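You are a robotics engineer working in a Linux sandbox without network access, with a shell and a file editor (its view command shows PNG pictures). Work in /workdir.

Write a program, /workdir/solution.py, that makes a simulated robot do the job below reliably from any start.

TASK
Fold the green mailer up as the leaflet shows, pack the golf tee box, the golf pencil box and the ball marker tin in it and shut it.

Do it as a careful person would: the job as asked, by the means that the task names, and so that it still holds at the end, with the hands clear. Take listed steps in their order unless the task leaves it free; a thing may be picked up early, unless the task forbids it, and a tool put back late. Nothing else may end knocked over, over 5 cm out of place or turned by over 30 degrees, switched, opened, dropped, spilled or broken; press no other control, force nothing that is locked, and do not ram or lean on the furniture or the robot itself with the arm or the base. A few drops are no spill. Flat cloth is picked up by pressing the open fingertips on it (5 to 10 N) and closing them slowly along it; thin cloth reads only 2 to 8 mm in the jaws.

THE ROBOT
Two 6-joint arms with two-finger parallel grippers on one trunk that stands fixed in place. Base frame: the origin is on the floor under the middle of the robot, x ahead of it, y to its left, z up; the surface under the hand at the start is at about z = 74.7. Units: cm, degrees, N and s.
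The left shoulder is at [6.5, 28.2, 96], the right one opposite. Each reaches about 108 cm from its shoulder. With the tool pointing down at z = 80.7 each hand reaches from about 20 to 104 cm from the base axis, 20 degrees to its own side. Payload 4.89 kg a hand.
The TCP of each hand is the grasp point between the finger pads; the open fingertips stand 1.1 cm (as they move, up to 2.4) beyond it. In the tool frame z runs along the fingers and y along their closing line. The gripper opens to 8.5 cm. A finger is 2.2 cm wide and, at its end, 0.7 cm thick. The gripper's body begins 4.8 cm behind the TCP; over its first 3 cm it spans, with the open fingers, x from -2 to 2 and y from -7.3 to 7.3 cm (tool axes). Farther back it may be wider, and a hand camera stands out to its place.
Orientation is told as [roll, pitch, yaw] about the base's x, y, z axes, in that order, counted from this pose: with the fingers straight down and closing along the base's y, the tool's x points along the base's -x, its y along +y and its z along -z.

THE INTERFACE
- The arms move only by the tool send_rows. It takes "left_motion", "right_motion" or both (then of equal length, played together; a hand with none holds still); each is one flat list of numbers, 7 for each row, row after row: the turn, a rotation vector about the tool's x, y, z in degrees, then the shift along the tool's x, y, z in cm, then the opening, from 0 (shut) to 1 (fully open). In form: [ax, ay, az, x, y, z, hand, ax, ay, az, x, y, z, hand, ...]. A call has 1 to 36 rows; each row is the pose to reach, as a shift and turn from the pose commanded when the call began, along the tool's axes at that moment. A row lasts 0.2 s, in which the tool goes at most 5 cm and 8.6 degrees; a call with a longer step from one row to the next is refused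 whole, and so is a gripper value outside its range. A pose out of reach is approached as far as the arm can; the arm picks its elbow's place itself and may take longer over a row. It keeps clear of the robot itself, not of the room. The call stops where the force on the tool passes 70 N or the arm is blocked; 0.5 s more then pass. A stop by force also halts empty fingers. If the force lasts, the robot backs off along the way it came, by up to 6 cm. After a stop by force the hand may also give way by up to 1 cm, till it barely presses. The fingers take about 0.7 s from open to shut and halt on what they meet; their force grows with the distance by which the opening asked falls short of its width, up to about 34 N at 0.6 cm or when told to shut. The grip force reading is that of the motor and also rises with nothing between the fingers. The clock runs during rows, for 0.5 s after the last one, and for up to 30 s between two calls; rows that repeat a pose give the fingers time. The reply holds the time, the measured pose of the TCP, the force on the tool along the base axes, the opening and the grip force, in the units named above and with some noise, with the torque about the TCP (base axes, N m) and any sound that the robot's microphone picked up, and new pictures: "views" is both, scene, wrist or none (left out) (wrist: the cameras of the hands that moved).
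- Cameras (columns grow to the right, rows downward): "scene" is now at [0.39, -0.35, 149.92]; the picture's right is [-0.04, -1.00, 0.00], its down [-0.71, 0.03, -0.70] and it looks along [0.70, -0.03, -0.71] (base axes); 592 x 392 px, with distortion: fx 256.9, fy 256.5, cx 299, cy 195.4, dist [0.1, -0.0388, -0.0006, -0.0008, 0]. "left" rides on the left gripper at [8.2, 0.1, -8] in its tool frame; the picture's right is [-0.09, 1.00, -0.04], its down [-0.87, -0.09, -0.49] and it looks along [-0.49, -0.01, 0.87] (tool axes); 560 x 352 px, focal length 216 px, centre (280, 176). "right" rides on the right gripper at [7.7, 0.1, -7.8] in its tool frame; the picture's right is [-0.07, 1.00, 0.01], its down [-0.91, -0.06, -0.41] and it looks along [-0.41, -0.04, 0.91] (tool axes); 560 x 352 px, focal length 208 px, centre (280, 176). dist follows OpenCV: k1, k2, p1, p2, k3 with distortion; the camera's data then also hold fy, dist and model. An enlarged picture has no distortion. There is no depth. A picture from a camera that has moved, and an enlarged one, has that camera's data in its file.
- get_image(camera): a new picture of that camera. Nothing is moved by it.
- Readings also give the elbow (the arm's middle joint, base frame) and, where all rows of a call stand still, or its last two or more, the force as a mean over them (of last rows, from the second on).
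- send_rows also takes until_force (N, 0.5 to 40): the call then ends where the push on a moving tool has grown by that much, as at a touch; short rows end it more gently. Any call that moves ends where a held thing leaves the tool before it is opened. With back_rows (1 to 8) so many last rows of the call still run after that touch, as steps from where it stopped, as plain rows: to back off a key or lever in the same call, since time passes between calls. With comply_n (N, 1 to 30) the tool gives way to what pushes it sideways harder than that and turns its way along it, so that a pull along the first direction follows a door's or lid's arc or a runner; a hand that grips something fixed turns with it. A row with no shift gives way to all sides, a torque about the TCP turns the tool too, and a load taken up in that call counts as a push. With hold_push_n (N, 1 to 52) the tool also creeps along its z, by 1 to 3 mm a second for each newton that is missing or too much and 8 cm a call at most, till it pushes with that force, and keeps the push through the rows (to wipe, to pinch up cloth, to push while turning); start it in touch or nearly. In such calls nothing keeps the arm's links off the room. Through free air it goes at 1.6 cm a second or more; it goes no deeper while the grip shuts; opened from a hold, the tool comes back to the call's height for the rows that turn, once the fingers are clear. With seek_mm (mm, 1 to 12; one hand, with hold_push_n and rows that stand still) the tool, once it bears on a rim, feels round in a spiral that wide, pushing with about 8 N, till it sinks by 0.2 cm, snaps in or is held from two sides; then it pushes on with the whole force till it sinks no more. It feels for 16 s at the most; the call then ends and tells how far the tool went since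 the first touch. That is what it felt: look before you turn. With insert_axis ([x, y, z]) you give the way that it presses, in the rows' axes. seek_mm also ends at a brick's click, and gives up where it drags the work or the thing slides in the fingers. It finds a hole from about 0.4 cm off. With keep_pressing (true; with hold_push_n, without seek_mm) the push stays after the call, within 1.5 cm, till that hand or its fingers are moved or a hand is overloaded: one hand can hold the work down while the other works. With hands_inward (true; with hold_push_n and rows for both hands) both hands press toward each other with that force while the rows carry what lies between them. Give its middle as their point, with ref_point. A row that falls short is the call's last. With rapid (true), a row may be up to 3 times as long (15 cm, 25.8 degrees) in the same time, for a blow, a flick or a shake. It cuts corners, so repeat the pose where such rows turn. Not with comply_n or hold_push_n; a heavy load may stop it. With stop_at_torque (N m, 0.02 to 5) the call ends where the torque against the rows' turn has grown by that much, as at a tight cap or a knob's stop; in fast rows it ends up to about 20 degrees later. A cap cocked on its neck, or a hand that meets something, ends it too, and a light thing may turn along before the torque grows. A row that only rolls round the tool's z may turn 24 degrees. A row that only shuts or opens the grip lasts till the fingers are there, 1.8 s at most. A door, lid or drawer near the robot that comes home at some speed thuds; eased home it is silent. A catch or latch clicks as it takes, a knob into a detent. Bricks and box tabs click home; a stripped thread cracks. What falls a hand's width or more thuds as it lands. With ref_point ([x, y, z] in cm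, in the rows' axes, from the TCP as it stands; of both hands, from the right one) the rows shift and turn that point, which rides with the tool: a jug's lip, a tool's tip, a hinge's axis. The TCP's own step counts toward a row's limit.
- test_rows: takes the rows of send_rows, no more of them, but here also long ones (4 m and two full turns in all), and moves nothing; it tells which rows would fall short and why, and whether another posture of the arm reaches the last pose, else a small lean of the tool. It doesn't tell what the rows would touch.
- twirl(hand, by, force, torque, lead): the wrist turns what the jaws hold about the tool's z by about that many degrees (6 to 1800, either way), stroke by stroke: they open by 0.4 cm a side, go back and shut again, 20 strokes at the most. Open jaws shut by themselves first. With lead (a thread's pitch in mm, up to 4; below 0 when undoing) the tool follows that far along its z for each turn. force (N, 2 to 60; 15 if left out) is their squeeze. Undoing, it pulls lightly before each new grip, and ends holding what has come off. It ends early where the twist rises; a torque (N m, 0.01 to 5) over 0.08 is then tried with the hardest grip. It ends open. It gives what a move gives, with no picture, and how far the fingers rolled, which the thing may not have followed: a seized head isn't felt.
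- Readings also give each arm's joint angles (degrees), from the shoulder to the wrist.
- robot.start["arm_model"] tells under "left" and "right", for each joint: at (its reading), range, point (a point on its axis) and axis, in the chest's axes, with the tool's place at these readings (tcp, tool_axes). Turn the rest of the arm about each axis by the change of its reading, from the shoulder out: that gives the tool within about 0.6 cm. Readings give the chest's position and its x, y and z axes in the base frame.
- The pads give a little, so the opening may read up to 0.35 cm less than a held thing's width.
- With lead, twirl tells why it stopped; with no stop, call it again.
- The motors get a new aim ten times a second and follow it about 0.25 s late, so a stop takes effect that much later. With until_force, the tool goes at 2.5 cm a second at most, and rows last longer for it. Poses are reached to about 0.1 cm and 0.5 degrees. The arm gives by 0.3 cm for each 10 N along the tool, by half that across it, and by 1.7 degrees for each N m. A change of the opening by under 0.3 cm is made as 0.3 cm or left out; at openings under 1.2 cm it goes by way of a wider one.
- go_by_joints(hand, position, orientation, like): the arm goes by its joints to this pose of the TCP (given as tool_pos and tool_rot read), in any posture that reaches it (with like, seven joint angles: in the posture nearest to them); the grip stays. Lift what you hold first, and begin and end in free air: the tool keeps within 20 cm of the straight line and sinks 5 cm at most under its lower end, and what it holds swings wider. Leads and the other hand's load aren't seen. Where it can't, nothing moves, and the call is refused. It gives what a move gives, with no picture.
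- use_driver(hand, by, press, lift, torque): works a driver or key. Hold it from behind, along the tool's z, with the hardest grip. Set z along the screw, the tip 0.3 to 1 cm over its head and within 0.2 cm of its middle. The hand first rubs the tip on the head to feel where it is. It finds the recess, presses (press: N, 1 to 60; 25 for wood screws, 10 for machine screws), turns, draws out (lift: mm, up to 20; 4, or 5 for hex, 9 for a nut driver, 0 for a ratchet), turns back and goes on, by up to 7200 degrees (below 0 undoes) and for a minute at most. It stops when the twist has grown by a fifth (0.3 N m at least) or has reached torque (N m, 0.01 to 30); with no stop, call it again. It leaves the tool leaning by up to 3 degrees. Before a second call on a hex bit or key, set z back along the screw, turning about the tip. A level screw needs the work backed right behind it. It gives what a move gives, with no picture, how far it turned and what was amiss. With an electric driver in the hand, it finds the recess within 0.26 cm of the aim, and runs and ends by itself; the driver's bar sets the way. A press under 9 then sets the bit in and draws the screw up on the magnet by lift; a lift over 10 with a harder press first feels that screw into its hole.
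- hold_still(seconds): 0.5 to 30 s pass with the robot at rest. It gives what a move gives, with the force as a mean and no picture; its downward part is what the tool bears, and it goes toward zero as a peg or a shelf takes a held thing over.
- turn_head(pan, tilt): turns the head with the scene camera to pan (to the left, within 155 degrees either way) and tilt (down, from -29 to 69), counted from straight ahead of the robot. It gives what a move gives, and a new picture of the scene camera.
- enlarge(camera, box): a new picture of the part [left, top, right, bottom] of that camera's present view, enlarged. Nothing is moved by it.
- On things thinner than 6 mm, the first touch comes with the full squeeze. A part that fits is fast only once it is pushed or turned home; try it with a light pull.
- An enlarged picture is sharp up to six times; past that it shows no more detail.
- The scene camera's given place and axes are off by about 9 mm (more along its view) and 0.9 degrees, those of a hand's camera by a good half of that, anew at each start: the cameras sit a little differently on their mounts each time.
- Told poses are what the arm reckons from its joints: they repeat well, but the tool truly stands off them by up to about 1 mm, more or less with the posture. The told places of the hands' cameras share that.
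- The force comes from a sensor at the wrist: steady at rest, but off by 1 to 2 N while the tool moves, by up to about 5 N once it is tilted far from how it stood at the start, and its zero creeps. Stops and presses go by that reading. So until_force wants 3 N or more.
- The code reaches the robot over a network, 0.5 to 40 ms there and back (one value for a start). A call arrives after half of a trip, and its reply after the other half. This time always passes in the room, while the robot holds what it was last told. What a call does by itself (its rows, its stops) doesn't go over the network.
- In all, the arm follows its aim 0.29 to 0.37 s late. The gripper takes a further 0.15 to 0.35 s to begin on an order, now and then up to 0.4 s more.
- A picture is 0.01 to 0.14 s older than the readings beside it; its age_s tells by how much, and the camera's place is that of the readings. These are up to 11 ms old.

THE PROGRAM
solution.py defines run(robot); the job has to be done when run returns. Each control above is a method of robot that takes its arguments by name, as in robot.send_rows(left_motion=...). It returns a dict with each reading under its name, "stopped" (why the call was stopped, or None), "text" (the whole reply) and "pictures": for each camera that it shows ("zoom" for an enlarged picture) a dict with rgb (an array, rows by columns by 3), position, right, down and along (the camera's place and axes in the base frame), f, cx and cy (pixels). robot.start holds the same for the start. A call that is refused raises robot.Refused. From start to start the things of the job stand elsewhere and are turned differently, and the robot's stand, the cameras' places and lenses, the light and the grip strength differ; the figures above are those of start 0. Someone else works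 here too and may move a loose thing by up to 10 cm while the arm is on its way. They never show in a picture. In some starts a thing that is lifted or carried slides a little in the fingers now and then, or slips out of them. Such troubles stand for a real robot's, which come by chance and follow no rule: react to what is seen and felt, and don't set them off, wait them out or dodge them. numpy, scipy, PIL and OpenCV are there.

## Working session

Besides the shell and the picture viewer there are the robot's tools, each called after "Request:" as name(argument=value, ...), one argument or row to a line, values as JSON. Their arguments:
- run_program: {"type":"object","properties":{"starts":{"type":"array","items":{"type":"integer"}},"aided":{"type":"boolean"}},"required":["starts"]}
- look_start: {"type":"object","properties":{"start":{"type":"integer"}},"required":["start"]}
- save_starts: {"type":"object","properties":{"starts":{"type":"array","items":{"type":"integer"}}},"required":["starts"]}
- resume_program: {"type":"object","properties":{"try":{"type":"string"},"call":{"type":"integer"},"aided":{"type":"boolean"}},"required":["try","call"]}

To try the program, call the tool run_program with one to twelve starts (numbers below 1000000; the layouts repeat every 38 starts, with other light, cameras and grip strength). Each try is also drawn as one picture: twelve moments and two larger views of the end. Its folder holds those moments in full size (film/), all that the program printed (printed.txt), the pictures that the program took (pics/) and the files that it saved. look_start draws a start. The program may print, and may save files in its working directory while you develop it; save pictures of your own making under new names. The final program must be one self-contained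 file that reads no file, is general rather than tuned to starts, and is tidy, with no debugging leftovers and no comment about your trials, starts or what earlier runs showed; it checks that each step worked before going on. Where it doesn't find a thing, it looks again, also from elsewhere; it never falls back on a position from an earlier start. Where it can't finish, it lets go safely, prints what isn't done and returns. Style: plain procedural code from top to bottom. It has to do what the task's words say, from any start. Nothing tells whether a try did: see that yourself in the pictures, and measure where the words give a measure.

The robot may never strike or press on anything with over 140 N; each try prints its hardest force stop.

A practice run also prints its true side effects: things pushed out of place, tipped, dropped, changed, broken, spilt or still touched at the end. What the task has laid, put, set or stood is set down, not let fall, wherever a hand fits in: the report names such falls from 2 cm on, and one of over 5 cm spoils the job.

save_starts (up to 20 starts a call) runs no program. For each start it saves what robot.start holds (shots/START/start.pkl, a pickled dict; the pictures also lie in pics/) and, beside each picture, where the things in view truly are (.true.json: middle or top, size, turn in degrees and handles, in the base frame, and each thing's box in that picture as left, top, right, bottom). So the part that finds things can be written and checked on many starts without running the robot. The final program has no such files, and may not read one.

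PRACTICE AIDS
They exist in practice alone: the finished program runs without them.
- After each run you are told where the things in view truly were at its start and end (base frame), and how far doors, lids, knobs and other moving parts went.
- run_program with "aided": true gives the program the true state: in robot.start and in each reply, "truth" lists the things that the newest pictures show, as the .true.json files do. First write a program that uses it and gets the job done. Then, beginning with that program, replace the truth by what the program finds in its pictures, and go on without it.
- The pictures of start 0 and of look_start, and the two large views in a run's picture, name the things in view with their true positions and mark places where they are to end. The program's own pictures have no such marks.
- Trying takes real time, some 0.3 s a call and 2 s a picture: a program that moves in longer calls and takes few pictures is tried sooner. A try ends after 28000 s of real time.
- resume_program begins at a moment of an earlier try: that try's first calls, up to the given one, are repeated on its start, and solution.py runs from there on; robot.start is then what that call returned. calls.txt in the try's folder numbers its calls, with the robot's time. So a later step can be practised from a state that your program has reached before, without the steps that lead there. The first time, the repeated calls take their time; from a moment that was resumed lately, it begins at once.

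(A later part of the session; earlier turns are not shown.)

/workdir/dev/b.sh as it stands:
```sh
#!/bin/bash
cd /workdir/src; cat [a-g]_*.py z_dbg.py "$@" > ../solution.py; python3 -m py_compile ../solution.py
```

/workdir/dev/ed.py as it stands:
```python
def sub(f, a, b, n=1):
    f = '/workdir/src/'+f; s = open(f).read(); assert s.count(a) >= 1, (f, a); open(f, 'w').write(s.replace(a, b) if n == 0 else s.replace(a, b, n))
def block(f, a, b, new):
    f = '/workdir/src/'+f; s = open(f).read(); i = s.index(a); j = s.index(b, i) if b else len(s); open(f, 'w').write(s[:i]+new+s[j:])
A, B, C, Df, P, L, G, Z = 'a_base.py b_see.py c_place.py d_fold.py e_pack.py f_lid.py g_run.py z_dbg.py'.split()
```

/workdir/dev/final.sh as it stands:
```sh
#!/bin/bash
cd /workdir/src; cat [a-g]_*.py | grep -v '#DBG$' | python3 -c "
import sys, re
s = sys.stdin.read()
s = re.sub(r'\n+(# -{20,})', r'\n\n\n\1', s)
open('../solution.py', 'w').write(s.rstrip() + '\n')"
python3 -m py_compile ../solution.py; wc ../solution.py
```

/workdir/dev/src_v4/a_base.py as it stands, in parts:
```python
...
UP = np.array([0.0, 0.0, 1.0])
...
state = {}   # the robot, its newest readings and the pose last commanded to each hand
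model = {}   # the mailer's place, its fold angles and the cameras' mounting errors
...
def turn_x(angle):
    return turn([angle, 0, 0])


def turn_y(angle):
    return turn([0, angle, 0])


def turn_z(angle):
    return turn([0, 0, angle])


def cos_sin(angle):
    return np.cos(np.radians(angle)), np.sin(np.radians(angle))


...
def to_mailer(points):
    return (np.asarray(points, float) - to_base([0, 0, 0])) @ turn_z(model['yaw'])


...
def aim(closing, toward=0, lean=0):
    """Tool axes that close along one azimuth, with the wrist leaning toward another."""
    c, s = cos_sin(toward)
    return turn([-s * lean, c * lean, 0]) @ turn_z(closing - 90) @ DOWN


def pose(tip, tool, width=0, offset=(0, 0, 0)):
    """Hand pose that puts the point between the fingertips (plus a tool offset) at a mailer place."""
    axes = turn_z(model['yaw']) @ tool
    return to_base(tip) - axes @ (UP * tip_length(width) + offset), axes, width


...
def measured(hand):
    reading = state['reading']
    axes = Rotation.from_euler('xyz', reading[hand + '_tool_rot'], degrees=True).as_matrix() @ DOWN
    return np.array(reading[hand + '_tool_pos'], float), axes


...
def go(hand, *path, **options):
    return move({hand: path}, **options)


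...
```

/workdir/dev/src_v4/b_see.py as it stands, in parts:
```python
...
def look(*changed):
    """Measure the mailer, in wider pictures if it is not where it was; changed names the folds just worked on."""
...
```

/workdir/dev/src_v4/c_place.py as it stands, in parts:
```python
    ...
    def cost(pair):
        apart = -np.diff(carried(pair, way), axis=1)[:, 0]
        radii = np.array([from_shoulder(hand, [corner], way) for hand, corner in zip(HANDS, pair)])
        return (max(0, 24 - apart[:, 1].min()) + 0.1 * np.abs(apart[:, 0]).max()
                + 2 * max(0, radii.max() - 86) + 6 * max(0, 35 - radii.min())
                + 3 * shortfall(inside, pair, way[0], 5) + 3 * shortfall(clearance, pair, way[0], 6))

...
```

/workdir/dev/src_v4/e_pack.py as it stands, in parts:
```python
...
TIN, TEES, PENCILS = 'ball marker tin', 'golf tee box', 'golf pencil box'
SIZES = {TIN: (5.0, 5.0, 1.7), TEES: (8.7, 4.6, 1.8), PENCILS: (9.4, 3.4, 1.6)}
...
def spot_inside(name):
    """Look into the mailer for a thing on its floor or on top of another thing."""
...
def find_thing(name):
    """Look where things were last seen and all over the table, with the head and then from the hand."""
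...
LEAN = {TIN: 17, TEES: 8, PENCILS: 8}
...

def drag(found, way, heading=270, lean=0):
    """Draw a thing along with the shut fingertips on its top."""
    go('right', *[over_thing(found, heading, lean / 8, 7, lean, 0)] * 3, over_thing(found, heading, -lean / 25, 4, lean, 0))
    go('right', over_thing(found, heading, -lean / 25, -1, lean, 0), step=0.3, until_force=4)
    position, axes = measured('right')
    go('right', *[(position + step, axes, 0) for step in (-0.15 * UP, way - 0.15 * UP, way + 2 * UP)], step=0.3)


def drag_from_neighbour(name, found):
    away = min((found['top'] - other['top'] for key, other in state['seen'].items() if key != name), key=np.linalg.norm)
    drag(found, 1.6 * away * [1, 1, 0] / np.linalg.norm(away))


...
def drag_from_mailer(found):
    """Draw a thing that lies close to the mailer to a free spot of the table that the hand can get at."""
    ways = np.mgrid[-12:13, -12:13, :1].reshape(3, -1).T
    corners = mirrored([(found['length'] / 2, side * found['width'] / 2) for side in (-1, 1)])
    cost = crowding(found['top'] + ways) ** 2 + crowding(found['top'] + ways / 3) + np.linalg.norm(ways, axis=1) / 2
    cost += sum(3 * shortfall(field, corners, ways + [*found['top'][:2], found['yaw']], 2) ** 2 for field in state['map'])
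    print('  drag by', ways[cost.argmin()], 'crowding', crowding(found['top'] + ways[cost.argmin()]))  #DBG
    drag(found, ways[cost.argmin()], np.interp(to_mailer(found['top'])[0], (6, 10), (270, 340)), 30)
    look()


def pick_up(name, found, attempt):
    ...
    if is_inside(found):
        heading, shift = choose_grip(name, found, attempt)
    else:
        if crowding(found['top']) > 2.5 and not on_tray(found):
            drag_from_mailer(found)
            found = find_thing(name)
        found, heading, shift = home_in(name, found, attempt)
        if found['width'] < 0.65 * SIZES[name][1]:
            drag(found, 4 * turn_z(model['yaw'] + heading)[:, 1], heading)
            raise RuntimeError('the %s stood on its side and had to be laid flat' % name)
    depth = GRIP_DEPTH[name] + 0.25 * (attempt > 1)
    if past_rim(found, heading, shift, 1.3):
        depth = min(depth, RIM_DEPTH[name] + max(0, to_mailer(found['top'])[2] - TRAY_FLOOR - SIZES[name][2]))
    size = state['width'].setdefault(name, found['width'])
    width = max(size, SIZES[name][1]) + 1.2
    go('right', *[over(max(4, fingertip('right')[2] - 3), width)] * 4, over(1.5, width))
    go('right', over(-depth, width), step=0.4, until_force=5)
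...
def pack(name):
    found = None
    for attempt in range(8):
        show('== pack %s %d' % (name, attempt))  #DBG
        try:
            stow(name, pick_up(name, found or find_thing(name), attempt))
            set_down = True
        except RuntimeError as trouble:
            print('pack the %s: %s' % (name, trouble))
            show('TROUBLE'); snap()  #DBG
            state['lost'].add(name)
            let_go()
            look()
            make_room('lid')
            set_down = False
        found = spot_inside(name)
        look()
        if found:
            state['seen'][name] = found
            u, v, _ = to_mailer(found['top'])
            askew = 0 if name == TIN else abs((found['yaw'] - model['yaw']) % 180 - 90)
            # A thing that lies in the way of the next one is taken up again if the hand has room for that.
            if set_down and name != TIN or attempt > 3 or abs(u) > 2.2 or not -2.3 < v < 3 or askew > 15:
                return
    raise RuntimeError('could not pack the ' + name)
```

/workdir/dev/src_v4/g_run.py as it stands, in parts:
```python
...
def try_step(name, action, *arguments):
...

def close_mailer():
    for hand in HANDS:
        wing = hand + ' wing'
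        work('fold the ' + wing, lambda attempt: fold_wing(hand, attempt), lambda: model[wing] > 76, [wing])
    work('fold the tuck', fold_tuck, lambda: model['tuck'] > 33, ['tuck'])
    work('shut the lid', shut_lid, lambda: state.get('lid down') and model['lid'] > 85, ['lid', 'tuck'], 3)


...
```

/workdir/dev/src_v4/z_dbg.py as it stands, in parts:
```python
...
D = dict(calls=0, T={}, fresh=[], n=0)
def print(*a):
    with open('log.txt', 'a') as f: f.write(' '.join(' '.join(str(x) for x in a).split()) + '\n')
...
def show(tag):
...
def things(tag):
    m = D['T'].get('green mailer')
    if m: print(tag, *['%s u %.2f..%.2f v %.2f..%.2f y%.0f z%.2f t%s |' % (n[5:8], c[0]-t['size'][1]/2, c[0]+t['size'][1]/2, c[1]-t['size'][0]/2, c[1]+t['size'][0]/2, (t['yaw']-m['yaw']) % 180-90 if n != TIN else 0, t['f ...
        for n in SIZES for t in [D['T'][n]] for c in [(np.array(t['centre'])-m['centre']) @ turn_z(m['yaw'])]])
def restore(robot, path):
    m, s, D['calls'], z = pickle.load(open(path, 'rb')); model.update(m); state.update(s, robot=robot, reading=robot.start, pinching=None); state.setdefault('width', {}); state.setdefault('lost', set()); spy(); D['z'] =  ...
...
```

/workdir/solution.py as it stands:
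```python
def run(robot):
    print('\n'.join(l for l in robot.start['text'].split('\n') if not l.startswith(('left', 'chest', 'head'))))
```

```bash
cd /workdir/dev && python3 - <<'E'
exec(open('ed.py').read())
block(P, "def drag(found, way", "def drag_from_neighbour", '''def drag(point, tool, way):
    """Draw a thing along with the shut fingertips on this point of its top."""
    top = to_mailer(point)
    tip = top + tool[:, 2] * [2.4, 2.4, 0]
    go('right', *[pose(top - tool[:, 2] * 8, tool)] * 3, pose(tip + UP * 4, tool))
    go('right', pose(tip - UP, tool), step=0.3, until_force=4)
    position, axes = measured('right')
    go('right', *[(position + step, axes, 0) for step in (-0.15 * UP, way - 0.15 * UP, way + 2 * UP)], step=0.3)


''')
sub(P, "drag(found, 1.6 * away", "drag(found['top'], aim(180), 1.6 * away")
sub(P, "    drag(found, ways[cost.argmin()], np.interp(to_mailer(found['top'])[0], (6, 10), (270, 340)), 30)\n",
 "    heading = np.interp(to_mailer(found['top'])[0], (6, 10), (270, 340))\n    drag(found['top'], aim(heading - 90, heading, 30), ways[cost.argmin()])\n")
sub(P, "drag(found, 4 * turn_z(model['yaw'] + heading)[:, 1], heading)", "drag(found['top'], aim(heading - 90), 4 * turn_z(model['yaw'] + heading)[:, 1])")
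sub(P, "    raise RuntimeError('could not pack the ' + name)\n", '''    raise RuntimeError('could not pack the ' + name)


def clear_flaps(name):
    """Check that a packed thing does not lie where a wing or the tuck comes down, and draw it inward if it does."""
    for _ in range(3):
        found = spot_inside(name)
        if not found:
            return
        u, v, _ = to_mailer(found['top'])
        c, s = np.abs(cos_sin(0 if name == TIN else found['yaw'] - model['yaw']))
        half_u, half_v = np.array([[c, s], [s, c]]) @ (found['length'], found['width']) / 2
        excess = np.maximum(0, [0 if name == TIN and v > 2 else abs(u) + half_u - 6.95, half_v - v - 4.45, 0])
        print('  excess', name, excess, 'edges %.2f %.2f' % (abs(u) + half_u, half_v - v)); things('  true')  #DBG
        if excess.max() < 0.4:
            return
        inward = turn_z(model['yaw']) * [-np.sign(u), 1, 0]
        tool = turn_x(LEAN[name]) @ turn_y(-4 * u) @ aim(180)
        drag(found['top'] + inward[:, 0] * found['width'] * abs(u) / 20, tool, inward @ excess)
        show('dragged')  #DBG
        go('right', pose([0, 0, 13], tool), step=1.5)
        look()
''')
s=open('../src/g_run.py').read(); i=s.index('def close_mailer'); print(s[i:])
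E
```

```text
def close_mailer():
    for hand in HANDS:
        wing = hand + ' wing'
        work('fold the ' + wing, lambda attempt: fold_wing(hand, attempt), lambda: model[wing] > 76, [wing])
    work('fold the tuck', fold_tuck, lambda: model['tuck'] > 33, ['tuck'])
    work('shut the lid', shut_lid, lambda: state.get('lid down') and model['lid'] > 85, ['lid', 'tuck'], 3)


def run(robot):
    state.clear()
    state.update(robot=robot, reading=robot.start, clicks=0, pinching=None, stage='walls',
                 lens={}, locked={}, seen={}, width={}, lost=set())
    model.clear()
    model.update({key: 0.0 for key in [*PANELS, *PLACE]}, z=75.0)
    for hand in HANDS:
        state[hand] = (*measured(hand), min(OPEN, opening(hand)))
        state['lens'][hand] = dict(robot.start['pictures'][hand], camera=hand, hand=measured(hand))
    spy()  #DBG
    try:
        place_blank()
        fold_tray()
        for name in SIZES:
            find_thing(name)
        for name in SIZES:
            keep_in_reach()
            pack(name)
        things('packed')  #DBG
        close_mailer()
    except (RuntimeError, robot.Refused) as trouble:
        let_go()
        print('Not finished: %s' % trouble)
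```

```bash
cd /workdir/dev && python3 - <<'E'
exec(open('ed.py').read())
sub(P, "tool = turn_x(LEAN[name]) @ turn_y(-4 * u) @ aim(180)", "tool = turn_x(8 + 3 * v) @ turn_y(-4 * u) @ aim(180)")
sub(G, "            pack(name)\n", "            pack(name)\n        for name in SIZES:\n            try_step('make way for the flaps', clear_flaps, name)\n")
E
bash b.sh
```

```text
(no output)
```

Request:
run_program(
  starts=[418001,195],
  aided=true,
)

```text
start 418001: the program ran to its end; ended at 827 s after 371 calls; force stops 0; side effects: none; picture: runs/089_start418001/film.png
truly, at the start (base frame, cm): green mailer middle [36.1, 13.9, 76.1], turned -72.0 degrees; golf tee box middle [41.9, -16.2, 77.4], turned 19.0 degrees; green mailer inside top [36.5, 14.0, 76.3], turned -72.0 degrees; golf pencil box middle [43.0, -23.9, 77.1], turned 21.0 degrees; ball marker tin middle [44.3, -32.2, 77.2], turned 31.0 degrees; green mailer right lid wing middle [56.8, 9.5, 76.1], turned to 0.0 degrees (shut 90.0, open 0.0); green mailer right back ear middle [48.1, 6.2, 76.1], turned to -0.0 degrees (shut 90.0, open 0.0); green mailer lid middle [53.7, 19.5, 76.1], turned to -0.0 degrees (shut 90.0, open 0.0); green mailer back wall middle [45.0, 16.7, 76.1], turned to -0.0 degrees (shut 90.0, open 0.0); green mailer tuck flap middle [62.0, 22.1, 76.1], turned to -0.0 degrees (shut 90.0, open 0.0); green mailer right outer wall middle [39.8, 2.0, 76.1], turned to -0.0 degrees (shut 90.0, open 0.0); green mailer right wall top middle [41.0, -1.8, 76.1], turned to 0.0 degrees (shut 90.0, open 0.0); green mailer right inner wall middle [42.2, -5.6, 76.1], turned to 0.0 degrees (shut 90.0, open 0.0); green mailer left lid wing middle [50.5, 29.4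, 76.1], turned to 0.0 degrees (shut 90.0, open 0.0); green mailer left back ear middle [41.5, 27.2, 76.1], turned to 0.0 degrees (shut 90.0, open 0.0); gift tray middle [43.3, -25.3, 76.5], turned 177.0 degrees
truly, at the end (base frame, cm): green mailer middle [59.4, 12.0, 76.1], turned -89.0 degrees; green mailer inside top [59.8, 12.0, 76.3], turned -89.0 degrees; green mailer right wall top middle [59.6, 3.5, 83.4], turned to 89.1 degrees (shut 90.0, open 0.0); green mailer left wall top middle [59.3, 20.5, 83.4], turned to 93.0 degrees (shut 90.0, open 0.0); green mailer right lid wing middle [59.8, 4.3, 80.5], turned to 89.8 degrees (shut 90.0, open 0.0); green mailer right outer wall middle [59.6, 3.2, 79.8], turned to 89.6 degrees (shut 90.0, open 0.0); green mailer left lid wing middle [59.5, 19.7, 80.5], turned to 90.4 degrees (shut 90.0, open 0.0); green mailer left outer wall middle [59.3, 20.9, 79.8], turned to 89.6 degrees (shut 90.0, open 0.0); green mailer right inner wall middle [59.6, 3.9, 79.9], turned to 90.3 degrees (shut 90.0, open 0.0); green mailer left inner wall middle [59.3, 20.2, 79.8], turned to 86.5 degrees (shut 90.0, open 0.0); green mailer right back ear middle [62.6, 3.6, 79.6], turned to 89.5 degrees (shut 90.0, open 0.0); green mailer right front ear middle [56.4, 3.4, 79.7], turned to 89.5 degrees (shut 90.0, open 0.0); green mailer left front ear middle [56.1, 20.5, 79.7], turned to 89.5 degrees (shut 90.0, open 0.0); green mailer left back ear middle [62.3, 20.6, 79.6], turned to 89.5 degrees (shut 90.0, open 0.0); green mailer lid middle [59.5, 12.0, 83.2], turned to 91.3 degrees (shut 90.0, open 0.0); green mailer back wall middle [65.0, 12.1, 79.8], turned to 91.0 degrees (shut 90.0, open 0.0)
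truly, parts that move: green mailer right lid wing turns from 90 (shut) to 0 (open) degrees: 0 at the start, 0 to 152 on the way, 89.8 at the end; green mailer right back ear turns from 90 (shut) to 0 (open) degrees: -0 at the start, -42.3 to 140.4 on the way, 89.5 at the end; green mailer lid turns from 90 (shut) to 0 (open) degrees: -0 at the start, -5.1 to 91.4 on the way, 91.3 at the end; green mailer back wall turns from 90 (shut) to 0 (open) degrees: -0 at the start, -0 to 151.6 on the way, 91 at the end; green mailer tuck flap turns from 90 (shut) to 0 (open) degrees: -0 at the start, -10 to 121.1 on the way, 88.3 at the end; green mailer right outer wall turns from 90 (shut) to 0 (open) degrees: -0 at the start, -0 to 90.3 on the way, 89.6 at the end; green mailer right wall top turns from 90 (shut) to 0 (open) degrees: 0 at the start, 0 to 93.3 on the way, 89.1 at the end; green mailer right inner wall turns from 90 (shut) to 0 (open) degrees: 0 at the start, 0 to 109.8 on the way, 90.3 at the end

start 195: the program ran to its end; ended at 863 s after 386 calls; force stops 0; side effects: none; picture: runs/089_start195/film.png
truly, at the start (base frame, cm): green mailer middle [37.5, 24.6, 75.3], turned -101.0 degrees; golf tee box middle [42.1, -5.9, 76.5], turned -168.0 degrees; green mailer inside top [37.9, 24.5, 75.4], turned -101.0 degrees; golf pencil box middle [46.1, -12.0, 76.3], turned -3.0 degrees; ball marker tin middle [47.6, -19.4, 76.3], turned -160.0 degrees; gift tray middle [45.0, -12.9, 75.6], turned -166.0 degrees; mailer leaflet middle [91.4, 28.8, 88.4], turned -94.0 degrees; green mailer left lid wing middle [57.6, 31.2, 75.3], turned to 0.0 degrees (shut 90.0, open 0.0); green mailer left back ear middle [48.7, 33.6, 75.3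], turned to 0.0 degrees (shut 90.0, open 0.0); green mailer tuck flap middle [64.2, 19.3, 75.3], turned to -0.0 degrees (shut 90.0, open 0.0); green mailer right lid wing middle [53.5, 10.8, 75.3], turned to 0.0 degrees (shut 90.0, open 0.0); green mailer lid middle [55.6, 21.0, 75.3], turned to -0.0 degrees (shut 90.0, open 0.0); green mailer left inner wall middle [41.6, 44.6, 75.3], turned to 0.0 degrees (shut 90.0, open 0.0); green mailer left wall top middle [40.8, 40.8, 75.3], turned to 0.0 degrees (shut 90.0, open 0.0); red gym shorts middle [84.0, 69.1, 78.3], its own corners (two of the hem, then the upper outer ends) [[79.7, 70.1, 75.2], [80.3, 57.7, 75.3], [90.9, 57.2, 75.7], [93.8, 70.0, 75.3]], the middle of its top edge [86.6, 61.6, 75.2], 18% lying open; green mailer back wall middle [46.7, 22.8, 75.3], turned to -0.0 degrees (shut 90.0, open 0.0)
truly, at the end (base frame, cm): green mailer middle [64.4, 13.0, 75.3], turned -87.0 degrees; green mailer right wall top middle [64.9, 4.4, 82.6], turned to 90.9 degrees (shut 90.0, open 0.0); green mailer left wall top middle [63.9, 21.5, 82.5], turned to 92.0 degrees (shut 90.0, open 0.0); green mailer right lid wing middle [65.0, 5.3, 79.6], turned to 89.6 degrees (shut 90.0, open 0.0); green mailer right outer wall middle [64.9, 4.1, 78.9], turned to 89.6 degrees (shut 90.0, open 0.0); green mailer left outer wall middle [63.9, 21.8, 78.9], turned to 89.6 degrees (shut 90.0, open 0.0); green mailer left lid wing middle [64.1, 20.6, 79.6], turned to 91.0 degrees (shut 90.0, open 0.0); green mailer right inner wall middle [64.8, 4.8, 79.0], turned to 88.6 degrees (shut 90.0, open 0.0); green mailer right front ear middle [61.7, 4.3, 78.8], turned to 89.5 degrees (shut 90.0, open 0.0); green mailer left inner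 wall middle [63.9, 21.1, 78.9], turned to 87.4 degrees (shut 90.0, open 0.0); green mailer left front ear middle [60.7, 21.3, 78.8], turned to 89.5 degrees (shut 90.0, open 0.0); green mailer left back ear middle [67.0, 21.6, 78.7], turned to 89.5 degrees (shut 90.0, open 0.0); green mailer lid middle [64.4, 13.0, 82.3], turned to 91.4 degrees (shut 90.0, open 0.0); green mailer back wall middle [70.0, 13.3, 78.9], turned to 91.0 degrees (shut 90.0, open 0.0); green mailer front wall middle [58.7, 12.6, 78.9], turned to 89.3 degrees (shut 90.0, open 0.0); green mailer tuck flap middle [59.0, 12.6, 78.8], turned to 88.3 degrees (shut 90.0, open 0.0)
truly, parts that move: green mailer left lid wing turns from 90 (shut) to 0 (open) degrees: 0 at the start, 0 to 153.4 on the way, 91 at the end; green mailer left back ear turns from 90 (shut) to 0 (open) degrees: 0 at the start, -40.9 to 146.5 on the way, 89.5 at the end; green mailer tuck flap turns from 90 (shut) to 0 (open) degrees: -0 at the start, -10.2 to 122.1 on the way, 88.3 at the end; green mailer right lid wing turns from 90 (shut) to 0 (open) degrees: 0 at the start, 0 to 151 on the way, 89.6 at the end; green mailer lid turns from 90 (shut) to 0 (open) degrees: -0 at the start, -5.1 to 91.4 on the way, 91.4 at the end; green mailer left inner wall turns from 90 (shut) to 0 (open) degrees: 0 at the start, 0 to 109.7 on the way, 87.4 at the end; green mailer left wall top turns from 90 (shut) to 0 (open) degrees: 0 at the start, 0 to 98.1 on the way, 92 at the end; green mailer back wall turns from 90 (shut) to 0 (open) degrees: -0 at the start, -0.4 to 151.2 on the way, 91 at the end
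```

```bash
cd /workdir && for d in runs/089_*; do echo $d; sed -n '/== pack golf tee/,/== fold the left wing/p' $d/log.txt | grep -v "rise\|lifted" | cut -c1-190; ls $d/st*.pkl | sed 's/.*\///' | tr '\n' ' '; done
```

```text
runs/089_start195
== pack golf tee box 0 #252
scene #253 0.61 at [ 17.63 -22.58] 98 LW 8.3,4.3 err [ 0.14 -0.35 0.08] 1 true [8.3, 4.5] age 0
scene #254 0.51 at [ 57.12 -15.19] 175 LW 7.8,4.3 err [-39.35 -7.74 0.08] -76 true [8.3, 4.5] age 0
scene #255 0.59 at [ 17.7 -22.57] 100 LW 8.2,4.3 err [ 0.07 -0.36 0.08] -0 true [8.3, 4.5] age 0
scene #256 0.61 at [ 17.71 -22.56] 100 LW 8.3,4.3 err [ 0.06 -0.37 0.08] -0 true [8.3, 4.5] age 0
scene #257 0.45 at [ 6.23 16.89] 93 LW 9.0,4.3 err [ 11.54 -39.82 0.08] 6 true [8.3, 4.5] age 0
scene #258 0.52 at [ 72.73 -16.47] 175 LW 9.4,4.3 err [-54.96 -6.46 0.08] -76 true [8.3, 4.5] age 0
right #261 0.76 at [ 17.63 -22.86] 100 LW 8.5,4.3 err [ 0.14 -0.07 0.08] -0 true [8.3, 4.5] age 0
right #264 0.92 at [ 17.65 -22.96] 100 LW 8.3,4.3 err [0.12 0.03 0.08] -0 true [8.3, 4.5] age 0
right #267 0.94 at [ 17.57 -22.75] 100 LW 8.7,4.3 err [ 0.2 -0.18 0.08] -0 true [8.3, 4.5] age 0
gripped 1.23 11.0N c4.10 h280 s1.0 #270 L0.00 F-1,-0,-1 R4.40 F0,-0,0 M0.1,-0.2,-1 t0
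right #274 0.90 at [-1.71 -0.02] 89 LW 8.9,4.3 err [ 0.19 -0.3 0.05] 0 true [8.3, 4.5] age 0
down 0.92/0.87 u -1.50 v -1.10 #275 L0.00 F-2,-0,-0 R4.40 F1,0,2 M0.1,-0.2,-1 t0
pushed #278 L0.00 F-1,-0,-0 R3.39 F0,1,1 M0.1,-0.2,-1 t0
right #283 0.91 at [-4.91 0.46] 91 LW 8.7,4.3 err [ 0.32 -0.14 0.18] -1 true [8.3, 4.5] age 0
look #288 t632 at 64.2,12.9,-87.4 ag 0.83 err 0.11,-0.23,-0.6 z0.08 T=-4/1 LWT=84/92 LIW=95/87 RWT=84/91 RIW=95/88
== pack golf pencil box 0 #288
scene #289 0.92 at [ 24.08 -18.87] 85 LW 9.4,3.2 err [ 0.09 -0.28 -0.02] -1 true [9.4, 3.4] age 0
right #292 0.95 at [ 24.11 -19.19] 85 LW 9.4,3.4 err [ 0.06 0.04 -0.02] -1 true [9.4, 3.4] age 0
right #295 0.85 at [ 24.04 -19. ] 85 LW 9.4,3.4 err [ 0.13 -0.15 -0.02] -1 true [9.4, 3.4] age 0
gripped 0.74 12.8N c2.97 h265 s1.5 #298 L0.00 F-1,-1,0 R3.33 F1,-0,1 M0.1,-0.2,-1 t0
right #302 0.91 at [ 0.17 -0.41] 90 LW 9.6,3.2 err [ 0.04 -0.03 -0.16] 0 true [9.4, 3.4] age 0
down 1.84/1.16 u 0.33 v -1.60 #303 L0.00 F-1,-1,0 R3.33 F1,-0,1 M0.1,-0.2,-1 t0
right #309 0.94 at [0.25 0.44] 90 LW 9.6,3.4 err [ 0.09 -0.19 0.08] 0 true [9.4, 3.4] age 0
look #314 t672 at 64.3,12.9,-87.4 ag 0.76 err 0.13,-0.26,-0.6 z0.08 T=-4/1 LWT=84/92 LIW=95/87 RWT=84/91 RIW=95/88
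right #317 0.97 at [4.78 2.44] 87 LW 5.3,5.3 err [ 0.07 -0.21 -0.02] 0 true [5.2, 5.2] age 0
excess ball marker tin [0. 0. 0.] edges 7.43 0.21
true mar u 2.09..7.29 v -0.06..5.14 y0 z0.30 t0 | tee u -6.94..-2.44 v -3.69..4.61 y1 z0.30 t0 | pen u -1.48..1.92 v -4.21..5.19 y1 z0.30 t0 |
right #320 0.92 at [-4.9 0.42] 90 LW 8.7,4.3 err [ 0.35 -0.17 0.18] 0 true [8.3, 4.5] age 0
excess golf tee box [0.13 0. 0. ] edges 7.08 3.92
true mar u 2.09..7.29 v -0.06..5.14 y0 z0.30 t0 | tee u -6.94..-2.44 v -3.69..4.61 y1 z0.30 t0 | pen u -1.48..1.92 v -4.21..5.19 y1 z0.30 t0 |
right #323 0.94 at [0.25 0.41] 90 LW 9.6,3.4 err [ 0.1 -0.18 0.08] 0 true [9.4, 3.4] age 0
excess golf pencil box [0. 0. 0.] edges 1.98 4.39
true mar u 2.09..7.29 v -0.06..5.14 y0 z0.30 t0 | tee u -6.94..-2.44 v -3.69..4.61 y1 z0.30 t0 | pen u -1.48..1.92 v -4.21..5.19 y1 z0.30 t0 |
packed mar u 2.09..7.29 v -0.06..5.14 y0 z0.30 t0 | tee u -6.94..-2.44 v -3.69..4.61 y1 z0.30 t0 | pen u -1.48..1.92 v -4.21..5.19 y1 z0.30 t0 |
== fold the left wing 0 #323
st006.pkl st018.pkl st037.pkl st056.pkl st091.pkl st105.pkl st123.pkl st141.pkl st173.pkl st200.pkl st214.pkl st252.pkl st288.pkl st314.pkl st337.pkl st351.pkl st366.pkl st386.pkl runs/089_start418001
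== pack golf tee box 0 #233
scene #234 0.87 at [ 27.97 -16.86] 108 LW 9.2,4.6 err [ 0.01 -0.46 0.07] 0 true [9.2, 4.9] age 0
right #237 0.89 at [ 28.04 -17.18] 108 LW 9.2,4.6 err [-0.07 -0.14 0.07] 0 true [9.2, 4.9] age 0
right #240 0.90 at [ 27.97 -17.15] 108 LW 9.2,4.9 err [ 0. -0.18 0.07] 0 true [9.2, 4.9] age 0
gripped 1.33 14.1N c4.47 h288 s1.0 #243 L0.00 F0,0,1 R4.84 F1,-0,0 M0.0,-0.1,-0 t0
right #247 0.88 at [-1.45 0. ] 90 LW 9.4,4.9 err [-0.02 -0.33 0.14] -0 true [9.2, 4.9] age 0
down 0.75/0.77 u -1.50 v -1.10 #248 L0.00 F0,1,0 R4.84 F1,-1,2 M0.0,-0.1,-0 t0
pushed #251 L0.00 F-0,1,1 R3.36 F2,1,1 M-0.1,-0.1,-0 t0
right #256 0.88 at [-4.63 0.48] 90 LW 9.2,4.9 err [ 0.06 -0.2 0.17] -0 true [9.2, 4.9] age 0
look #261 t580 at 59.1,12.0,-89.9 ag 0.86 err 0.06,-0.15,-0.1 z0.07 LWT=84/93 LIW=95/86 RWT=84/89 RIW=95/90
== pack golf pencil box 0 #261
scene #262 0.93 at [ 35.66 -15.94] 111 LW 9.0,3.2 err [ 0.17 -0.27 -0.13] -0 true [9.1, 3.3] age 0
right #265 0.92 at [ 35.81 -16.09] 111 LW 9.0,3.2 err [ 0.02 -0.11 -0.13] -0 true [9.1, 3.3] age 0
right #268 0.91 at [ 35.85 -16.25] 111 LW 9.0,3.2 err [-0.02 0.05 -0.13] -0 true [9.1, 3.3] age 0
gripped 0.89 16.2N c2.85 h291 s1.5 #271 L0.00 F-0,1,1 R3.24 F1,0,1 M0.1,-0.1,-0 t0
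right #275 0.88 at [ 0.8 -0.31] 90 LW 8.7,3.2 err [-0.04 0.37 -0.32] -0 true [9.1, 3.3] age 0
down 1.07/1.01 u 0.84 v -1.60 #276 L0.00 F0,1,1 R3.24 F0,-0,1 M0.1,-0.1,-0 t0
right #282 0.93 at [0.82 0.94] 90 LW 9.0,3.2 err [ 0.04 -0.08 -0.03] -0 true [9.1, 3.3] age 0
look #287 t620 at 59.2,12.0,-89.7 ag 0.80 err 0.07,-0.12,-0.3 z0.07 LWT=84/93 LIW=95/86 RWT=84/89 RIW=95/90
right #290 0.98 at [5. 2.86] 90 LW 4.7,4.7 err [ 0.09 -0.11 -0.03] 0 true [5.0, 5.0] age 0
excess ball marker tin [0. 0. 0.] edges 7.35 -0.51
true mar u 2.50..7.50 v 0.40..5.40 y0 z0.30 t0 | tee u -7.55..-2.65 v -4.20..5.00 y-2 z0.30 t0 | pen u -0.85..2.45 v -3.65..5.45 y0 z0.30 t0 |
right #293 0.86 at [-4.98 0.56] 88 LW 9.2,4.6 err [-0.04 -0.26 0.17] 0 true [9.2, 4.9] age 0
excess golf tee box [0.52 0. 0. ] edges 7.47 4.15
true mar u 2.50..7.50 v 0.40..5.40 y0 z0.30 t0 | tee u -7.55..-2.65 v -4.20..5.00 y-2 z0.30 t0 | pen u -0.85..2.45 v -3.65..5.45 y0 z0.30 t0 |
dragged #296 L0.00 F0,1,0 R0.00 F1,1,1 M0.1,-0.1,-0 t0
look #302 t640 at 59.2,12.0,-89.8 ag 0.80 err 0.07,-0.12,-0.2 z0.07 LWT=84/93 LIW=95/86 RWT=84/89 RIW=95/90
right #305 0.88 at [-4.58 0.55] 88 LW 9.2,4.9 err [ 0.06 -0.16 0.17] 0 true [9.2, 4.9] age 0
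excess golf tee box [0.26 0. 0. ] edges 7.21 4.16
true mar u 2.40..7.40 v 0.40..5.40 y0 z0.30 t0 | tee u -7.05..-2.15 v -4.10..5.10 y-2 z0.30 t0 | pen u -0.95..2.35 v -3.65..5.45 y0 z0.30 t0 |
right #308 0.93 at [0.84 0.85] 90 LW 9.0,3.2 err [-0.06 -0.07 -0.03] -0 true [9.1, 3.3] age 0
excess golf pencil box [0. 0. 0.] edges 2.47 3.68
true mar u 2.40..7.40 v 0.40..5.40 y0 z0.30 t0 | tee u -7.05..-2.15 v -4.10..5.10 y-2 z0.30 t0 | pen u -0.95..2.35 v -3.65..5.45 y0 z0.30 t0 |
packed mar u 2.40..7.40 v 0.40..5.40 y0 z0.30 t0 | tee u -7.05..-2.15 v -4.10..5.10 y-2 z0.30 t0 | pen u -0.95..2.35 v -3.65..5.45 y0 z0.30 t0 |
== fold the left wing 0 #308
st006.pkl st025.pkl st044.pkl st080.pkl st094.pkl st112.pkl st130.pkl st162.pkl st189.pkl st203.pkl st233.pkl st261.pkl st287.pkl st302.pkl st322.pkl st336.pkl st352.pkl st371.pkl 
```

```bash
cd /workdir/dev && python3 - <<'E'
exec(open('ed.py').read())
sub(P, "@ (found['length'], found['width']) / 2\n        excess", "@ (found['length'], state['width'].get(name, found['width'])) / 2\n        excess")
sub(P, "half_u - 6.95", "half_u - 6.9")
E
cat > r12.py <<'E'
def run(robot):
    restore(robot, '/workdir/runs/061_start15206/st195.pkl')
    D["drop"] = {TEES: [10.9], PENCILS: [10.4, 9.2, 14]}
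    try:
        for name in SIZES: find_thing(name)
        for name in SIZES: pack(name)
        for name in SIZES: try_step('flaps', clear_flaps, name)
        close_mailer()
    except RuntimeError as e: print('FAIL', e)
E
sed 's/061_start15206/061_start30/; s/D\["drop"\] = .*/D["drop"] = {TIN: [6.5], TEES: [-5.2], PENCILS: [3]}/' r12.py > r13.py; bash b.sh ../dev/r12.py
```

```text
(no output)
```

Request:
resume_program(
  try="061_start15206",
  call=195,
  aided=true,
)

```text
start 15206: the program ran to its end; ended at 1155 s after 357 calls; force stops 0; side effects: none; picture: runs/090_start15206/film.png
truly, at the start (base frame, cm): green mailer middle [76.7, 17.2, 75.5], turned -76.0 degrees; golf tee box middle [49.8, -11.9, 76.6], turned -72.0 degrees; green mailer inside top [77.0, 17.3, 75.6], turned -76.0 degrees; golf pencil box middle [55.3, -17.2, 76.6], turned -148.0 degrees; ball marker tin middle [58.0, -22.2, 76.5], turned 0.0 degrees; green mailer left front ear middle [65.1, 25.7, 75.5], turned to -0.0 degrees (shut 90.0, open 0.0); green mailer left wall top middle [72.6, 33.2, 75.5], turned to 0.0 degrees (shut 90.0, open 0.0); green mailer left inner wall middle [71.7, 37.0, 75.5], turned to 0.0 degrees (shut 90.0, open 0.0); green mailer left outer wall middle [73.6, 29.4, 75.5], turned to -0.0 degrees (shut 90.0, open 0.0); green mailer front wall middle [67.7, 15.0, 75.5], turned to 0.0 degrees (shut 90.0, open 0.0); green mailer left back ear middle [82.8, 30.2, 75.5], turned to 0.0 degrees (shut 90.0, open 0.0); green mailer back wall middle [85.7, 19.5, 75.5], turned to -0.0 degrees (shut 90.0, open 0.0); green mailer left lid wing middle [91.9, 31.8, 75.5], turned to 0.0 degrees (shut 90.0, open 0.0); green mailer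 right front ear middle [70.5, 4.3, 75.5], turned to -0.0 degrees (shut 90.0, open 0.0); gift tray middle [54.2, -18.2, 75.8], turned -146.0 degrees; green mailer right outer wall middle [79.7, 5.1, 75.5], turned to -0.0 degrees (shut 90.0, open 0.0)
truly, at the end (base frame, cm): green mailer middle [63.5, 14.1, 75.5], turned -87.0 degrees; golf tee box middle [64.2, 19.0, 76.5], turned -179.0 degrees; green mailer inside top [63.9, 14.1, 75.6], turned -87.0 degrees; green mailer left wall top middle [63.0, 22.6, 82.8], turned to 90.1 degrees (shut 90.0, open 0.0); green mailer right wall top middle [64.0, 5.6, 82.8], turned to 88.7 degrees (shut 90.0, open 0.0); green mailer left lid wing middle [63.2, 21.8, 79.8], turned to 90.2 degrees (shut 90.0, open 0.0); green mailer left outer wall middle [63.0, 22.9, 79.1], turned to 89.6 degrees (shut 90.0, open 0.0); green mailer right outer wall middle [64.0, 5.3, 79.1], turned to 89.6 degrees (shut 90.0, open 0.0); green mailer right lid wing middle [64.1, 6.5, 79.8], turned to 90.5 degrees (shut 90.0, open 0.0); green mailer left inner wall middle [63.0, 22.2, 79.2], turned to 89.3 degrees (shut 90.0, open 0.0); green mailer right inner wall middle [64.0, 6.0, 79.2], turned to 90.7 degrees (shut 90.0, open 0.0); green mailer left front ear middle [59.8, 22.4, 79.0], turned to 89.5 degrees (shut 90.0, open 0.0); green mailer left back ear middle [66.0, 22.8, 78.9], turned to 89.5 degrees (shut 90.0, open 0.0); green mailer right front ear middle [60.8, 5.4, 79.0], turned to 89.5 degrees (shut 90.0, open 0.0); green mailer right back ear middle [67.0, 5.8, 78.9], turned to 89.5 degrees (shut 90.0, open 0.0); green mailer lid middle [63.5, 14.1, 82.5], turned to 91.4 degrees (shut 90.0, open 0.0)
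truly, parts that move: green mailer left front ear turns from 90 (shut) to 0 (open) degrees: -0 at the start, -9.6 to 149.9 on the way, 89.5 at the end; green mailer left wall top turns from 90 (shut) to 0 (open) degrees: 0 at the start, 0 to 98 on the way, 90.1 at the end; green mailer left inner wall turns from 90 (shut) to 0 (open) degrees: 0 at the start, 0 to 109.6 on the way, 89.3 at the end; green mailer left outer wall turns from 90 (shut) to 0 (open) degrees: -0 at the start, -0.8 to 90.3 on the way, 89.6 at the end; green mailer front wall turns from 90 (shut) to 0 (open) degrees: 0 at the start, 0 to 139.8 on the way, 89.3 at the end; green mailer left back ear turns from 90 (shut) to 0 (open) degrees: 0 at the start, -41.4 to 143.3 on the way, 89.5 at the end; green mailer back wall turns from 90 (shut) to 0 (open) degrees: -0 at the start, -0 to 151.3 on the way, 91 at the end; green mailer left lid wing turns from 90 (shut) to 0 (open) degrees: 0 at the start, 0 to 151.7 on the way, 90.2 at the end
```

```bash
cd /workdir && grep -E "^pack|excess|drag|FAIL|flaps|^shut" runs/090_*/log.txt | cut -c1-150; cd dev; bash b.sh ../dev/r13.py
```

```text
pack the golf tee box: test drop 10.9
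drag by [ 1 -12 0] crowding 0.0
pack the golf tee box: the golf tee box lies too near to the mailer
drag by [ 2 -9 0] crowding 0.0
pack the golf pencil box: test drop 10.4
drag by [ 5 -11 0] crowding 0.21563812196627197
pack the golf pencil box: test drop 9.2
drag by [ 2 -11 0] crowding 0.0
pack the golf pencil box: test drop 14
drag by [ 1 -7 0] crowding 1.004320749588345
excess ball marker tin [0. 0. 0.] edges 7.49 -0.06
excess golf tee box [0.3 0. 0. ] edges 7.20 3.15
excess golf pencil box [0. 0. 0.] edges 2.23 3.84
shut 7.26 #544 L8.52 F-1,0,6 R0.00 F2,-1,21 M0.1,-0.1,-0 t0 T=88 L=91
```

Request:
resume_program(
  try="061_start30",
  call=195,
  aided=true,
)

```text
start 30: the program ran to its end; ended at 869 s after 212 calls; force stops 0; side effects: gift tees was dropped, not set down; gift pencils was dropped, not set down; gift markers was dropped, not set down; golf tee box was let fall 9 cm into its place; golf pencil box was let fall 6 cm into its place; ball marker tin was let fall 8 cm into its place; picture: runs/091_start30/film.png
truly, at the start (base frame, cm): green mailer middle [79.5, 28.0, 76.0], turned -105.0 degrees; golf tee box middle [77.9, -11.7, 77.2], turned 57.0 degrees; green mailer inside top [79.9, 27.8, 76.1], turned -105.0 degrees; golf pencil box middle [77.2, -19.8, 77.1], turned 179.0 degrees; ball marker tin middle [81.3, -28.1, 77.1], turned 42.0 degrees; green mailer front wall middle [70.6, 30.4, 76.0], turned to 0.0 degrees (shut 90.0, open 0.0); green mailer right front ear middle [67.8, 19.7, 76.0], turned to -0.0 degrees (shut 90.0, open 0.0); green mailer left front ear middle [73.6, 41.0, 76.0], turned to -0.0 degrees (shut 90.0, open 0.0); green mailer right outer wall middle [76.2, 15.9, 76.0], turned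 to -0.0 degrees (shut 90.0, open 0.0); green mailer right wall top middle [75.2, 12.1, 76.0], turned to 0.0 degrees (shut 90.0, open 0.0); green mailer left outer wall middle [82.8, 40.0, 76.0], turned to -0.0 degrees (shut 90.0, open 0.0); gift tray middle [79.5, -20.1, 76.3], turned 176.0 degrees; green mailer right inner wall middle [74.1, 8.3, 76.0], turned to 0.0 degrees (shut 90.0, open 0.0); green mailer left wall top middle [83.9, 43.9, 76.0], turned to 0.0 degrees (shut 90.0, open 0.0); green mailer left inner wall middle [84.9, 47.6, 76.0], turned to 0.0 degrees (shut 90.0, open 0.0); green mailer back wall middle [88.5, 25.5, 76.0], turned to -0.0 degrees (shut 90.0, open 0.0)
truly, at the end (base frame, cm): green mailer middle [66.3, 14.9, 76.0], turned -88.0 degrees; golf tee box middle [66.1, 19.5, 77.1], turned 3.0 degrees; green mailer inside top [66.7, 14.9, 76.1], turned -88.0 degrees; golf pencil box middle [66.4, 12.2, 78.6], turned -178.0 degrees; green mailer right wall top middle [66.6, 6.4, 83.3], turned to 90.9 degrees (shut 90.0, open 0.0); green mailer left wall top middle [65.9, 23.4, 83.3], turned to 91.8 degrees (shut 90.0, open 0.0); green mailer right lid wing middle [66.8, 7.2, 80.3], turned to 89.4 degrees (shut 90.0, open 0.0); green mailer right outer wall middle [66.6, 6.1, 79.6], turned to 89.6 degrees (shut 90.0, open 0.0); green mailer left lid wing middle [66.1, 22.6, 80.3], turned to 90.1 degrees (shut 90.0, open 0.0); green mailer left outer wall middle [65.9, 23.8, 79.6], turned to 89.6 degrees (shut 90.0, open 0.0); green mailer right inner wall middle [66.6, 6.8, 79.7], turned to 88.5 degrees (shut 90.0, open 0.0); green mailer left inner wall middle [65.9, 23.1, 79.6], turned to 87.6 degrees (shut 90.0, open 0.0); green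 mailer right front ear middle [63.5, 6.3, 79.5], turned to 89.5 degrees (shut 90.0, open 0.0); green mailer left front ear middle [62.7, 23.3, 79.5], turned to 89.5 degrees (shut 90.0, open 0.0); green mailer left back ear middle [69.0, 23.6, 79.4], turned to 89.5 degrees (shut 90.0, open 0.0); green mailer lid middle [66.3, 14.9, 83.0], turned to 91.4 degrees (shut 90.0, open 0.0)
truly, parts that move: green mailer front wall turns from 90 (shut) to 0 (open) degrees: 0 at the start, 0 to 140.4 on the way, 89.3 at the end; green mailer right front ear turns from 90 (shut) to 0 (open) degrees: -0 at the start, -10.9 to 150.4 on the way, 89.5 at the end; green mailer left front ear turns from 90 (shut) to 0 (open) degrees: -0 at the start, -10.9 to 149.6 on the way, 89.5 at the end; green mailer right outer wall turns from 90 (shut) to 0 (open) degrees: -0 at the start, -0 to 90.3 on the way, 89.6 at the end; green mailer right wall top turns from 90 (shut) to 0 (open) degrees: 0 at the start, 0 to 97.9 on the way, 90.9 at the end; green mailer left outer wall turns from 90 (shut) to 0 (open) degrees: -0 at the start, -0.4 to 90.3 on the way, 89.6 at the end; green mailer right inner wall turns from 90 (shut) to 0 (open) degrees: 0 at the start, 0 to 110.6 on the way, 88.5 at the end; green mailer left wall top turns from 90 (shut) to 0 (open) degrees: 0 at the start, 0 to 98 on the way, 91.8 at the end
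```

```bash
cd /workdir && grep -E "^pack|excess|drag|FAIL|flaps|^shut" runs/091_*/log.txt | cut -c1-150; bash dev/final.sh; grep -c "DBG\|truth\|D\[" solution.py; awk 'length>132' solution.py | wc -l; cp solution.py dev/final_v5.py; rm -rf dev/src_v5; cp -r src dev/src_v5; diff dev/final_v4.py dev/final_v5.py; python3 -c "
print([38*(17000+731*i)+l for i,l in enumerate([1,17,18,19,20,21,22,24,25,28,29,37])])"
```

```text
pack the ball marker tin: test drop 6.5
pack the golf tee box: test drop -5.2
pack the golf pencil box: the golf pencil box slipped out of the fingers
pack the golf pencil box: test drop 3
excess golf tee box [0.85 0. 0. ] edges 7.75 4.10
dragged #333 L0.00 F1,-0,-0 R0.00 F1,0,0 M0.1,-0.1,0 t0
excess golf tee box [0. 0. 0.] edges 6.87 4.07
excess golf pencil box [0. 0.31 0. ] edges 4.82 4.76
shut 8.16 #399 L8.60 F-1,7,20 R0.00 F0,-0,21 M0.1,-0.0,-1 t0 T=96 L=83
 1573  9673 73888 ../solution.py
9
0
1207,1210c1207,1212
< def drag(found, way, heading=270, lean=0):
<     """Draw a thing along with the shut fingertips on its top."""
<     go('right', *[over_thing(found, heading, lean / 8, 7, lean, 0)] * 3, over_thing(found, heading, -lean / 25, 4, lean, 0))
<     go('right', over_thing(found, heading, -lean / 25, -1, lean, 0), step=0.3, until_force=4)
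---
> def drag(point, tool, way):
>     """Draw a thing along with the shut fingertips on this point of its top."""
>     top = to_mailer(point)
>     tip = top + tool[:, 2] * [2.4, 2.4, 0]
>     go('right', *[pose(top - tool[:, 2] * 8, tool)] * 3, pose(tip + UP * 4, tool))
>     go('right', pose(tip - UP, tool), step=0.3, until_force=4)
1217c1219
<     drag(found, 1.6 * away * [1, 1, 0] / np.linalg.norm(away))
---
>     drag(found['top'], aim(180), 1.6 * away * [1, 1, 0] / np.linalg.norm(away))
1233c1235,1236
<     drag(found, ways[cost.argmin()], np.interp(to_mailer(found['top'])[0], (6, 10), (270, 340)), 30)
---
>     heading = np.interp(to_mailer(found['top'])[0], (6, 10), (270, 340))
>     drag(found['top'], aim(heading - 90, heading, 30), ways[cost.argmin()])
1250c1253
<             drag(found, 4 * turn_z(model['yaw'] + heading)[:, 1], heading)
---
>             drag(found['top'], aim(heading - 90), 4 * turn_z(model['yaw'] + heading)[:, 1])
1364a1368,1386
> def clear_flaps(name):
>     """Check that a packed thing does not lie where a wing or the tuck comes down, and draw it inward if it does."""
>     for _ in range(3):
>         found = spot_inside(name)
>         if not found:
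>             return
>         u, v, _ = to_mailer(found['top'])
>         c, s = np.abs(cos_sin(0 if name == TIN else found['yaw'] - model['yaw']))
>         half_u, half_v = np.array([[c, s], [s, c]]) @ (found['length'], state['width'].get(name, found['width'])) / 2
>         excess = np.maximum(0, [0 if name == TIN and v > 2 else abs(u) + half_u - 6.9, half_v - v - 4.45, 0])
>         if excess.max() < 0.4:
>             return
>         inward = turn_z(model['yaw']) * [-np.sign(u), 1, 0]
>         tool = turn_x(8 + 3 * v) @ turn_y(-4 * u) @ aim(180)
>         drag(found['top'] + inward[:, 0] * found['width'] * abs(u) / 20, tool, inward @ excess)
>         go('right', pose([0, 0, 13], tool), step=1.5)
>         look()
> 
> 
1545a1568,1569
>         for name in SIZES:
>             try_step('make way for the flaps', clear_flaps, name)
[646001, 673795, 701574, 729353, 757132, 784911, 812690, 840470, 868249, 896030, 923809, 951595]
```

```bash
cd /workdir && grep -nE "DBG|truth|\bD\[|pickle|open\(" solution.py | wc -l
```

```text
0
```

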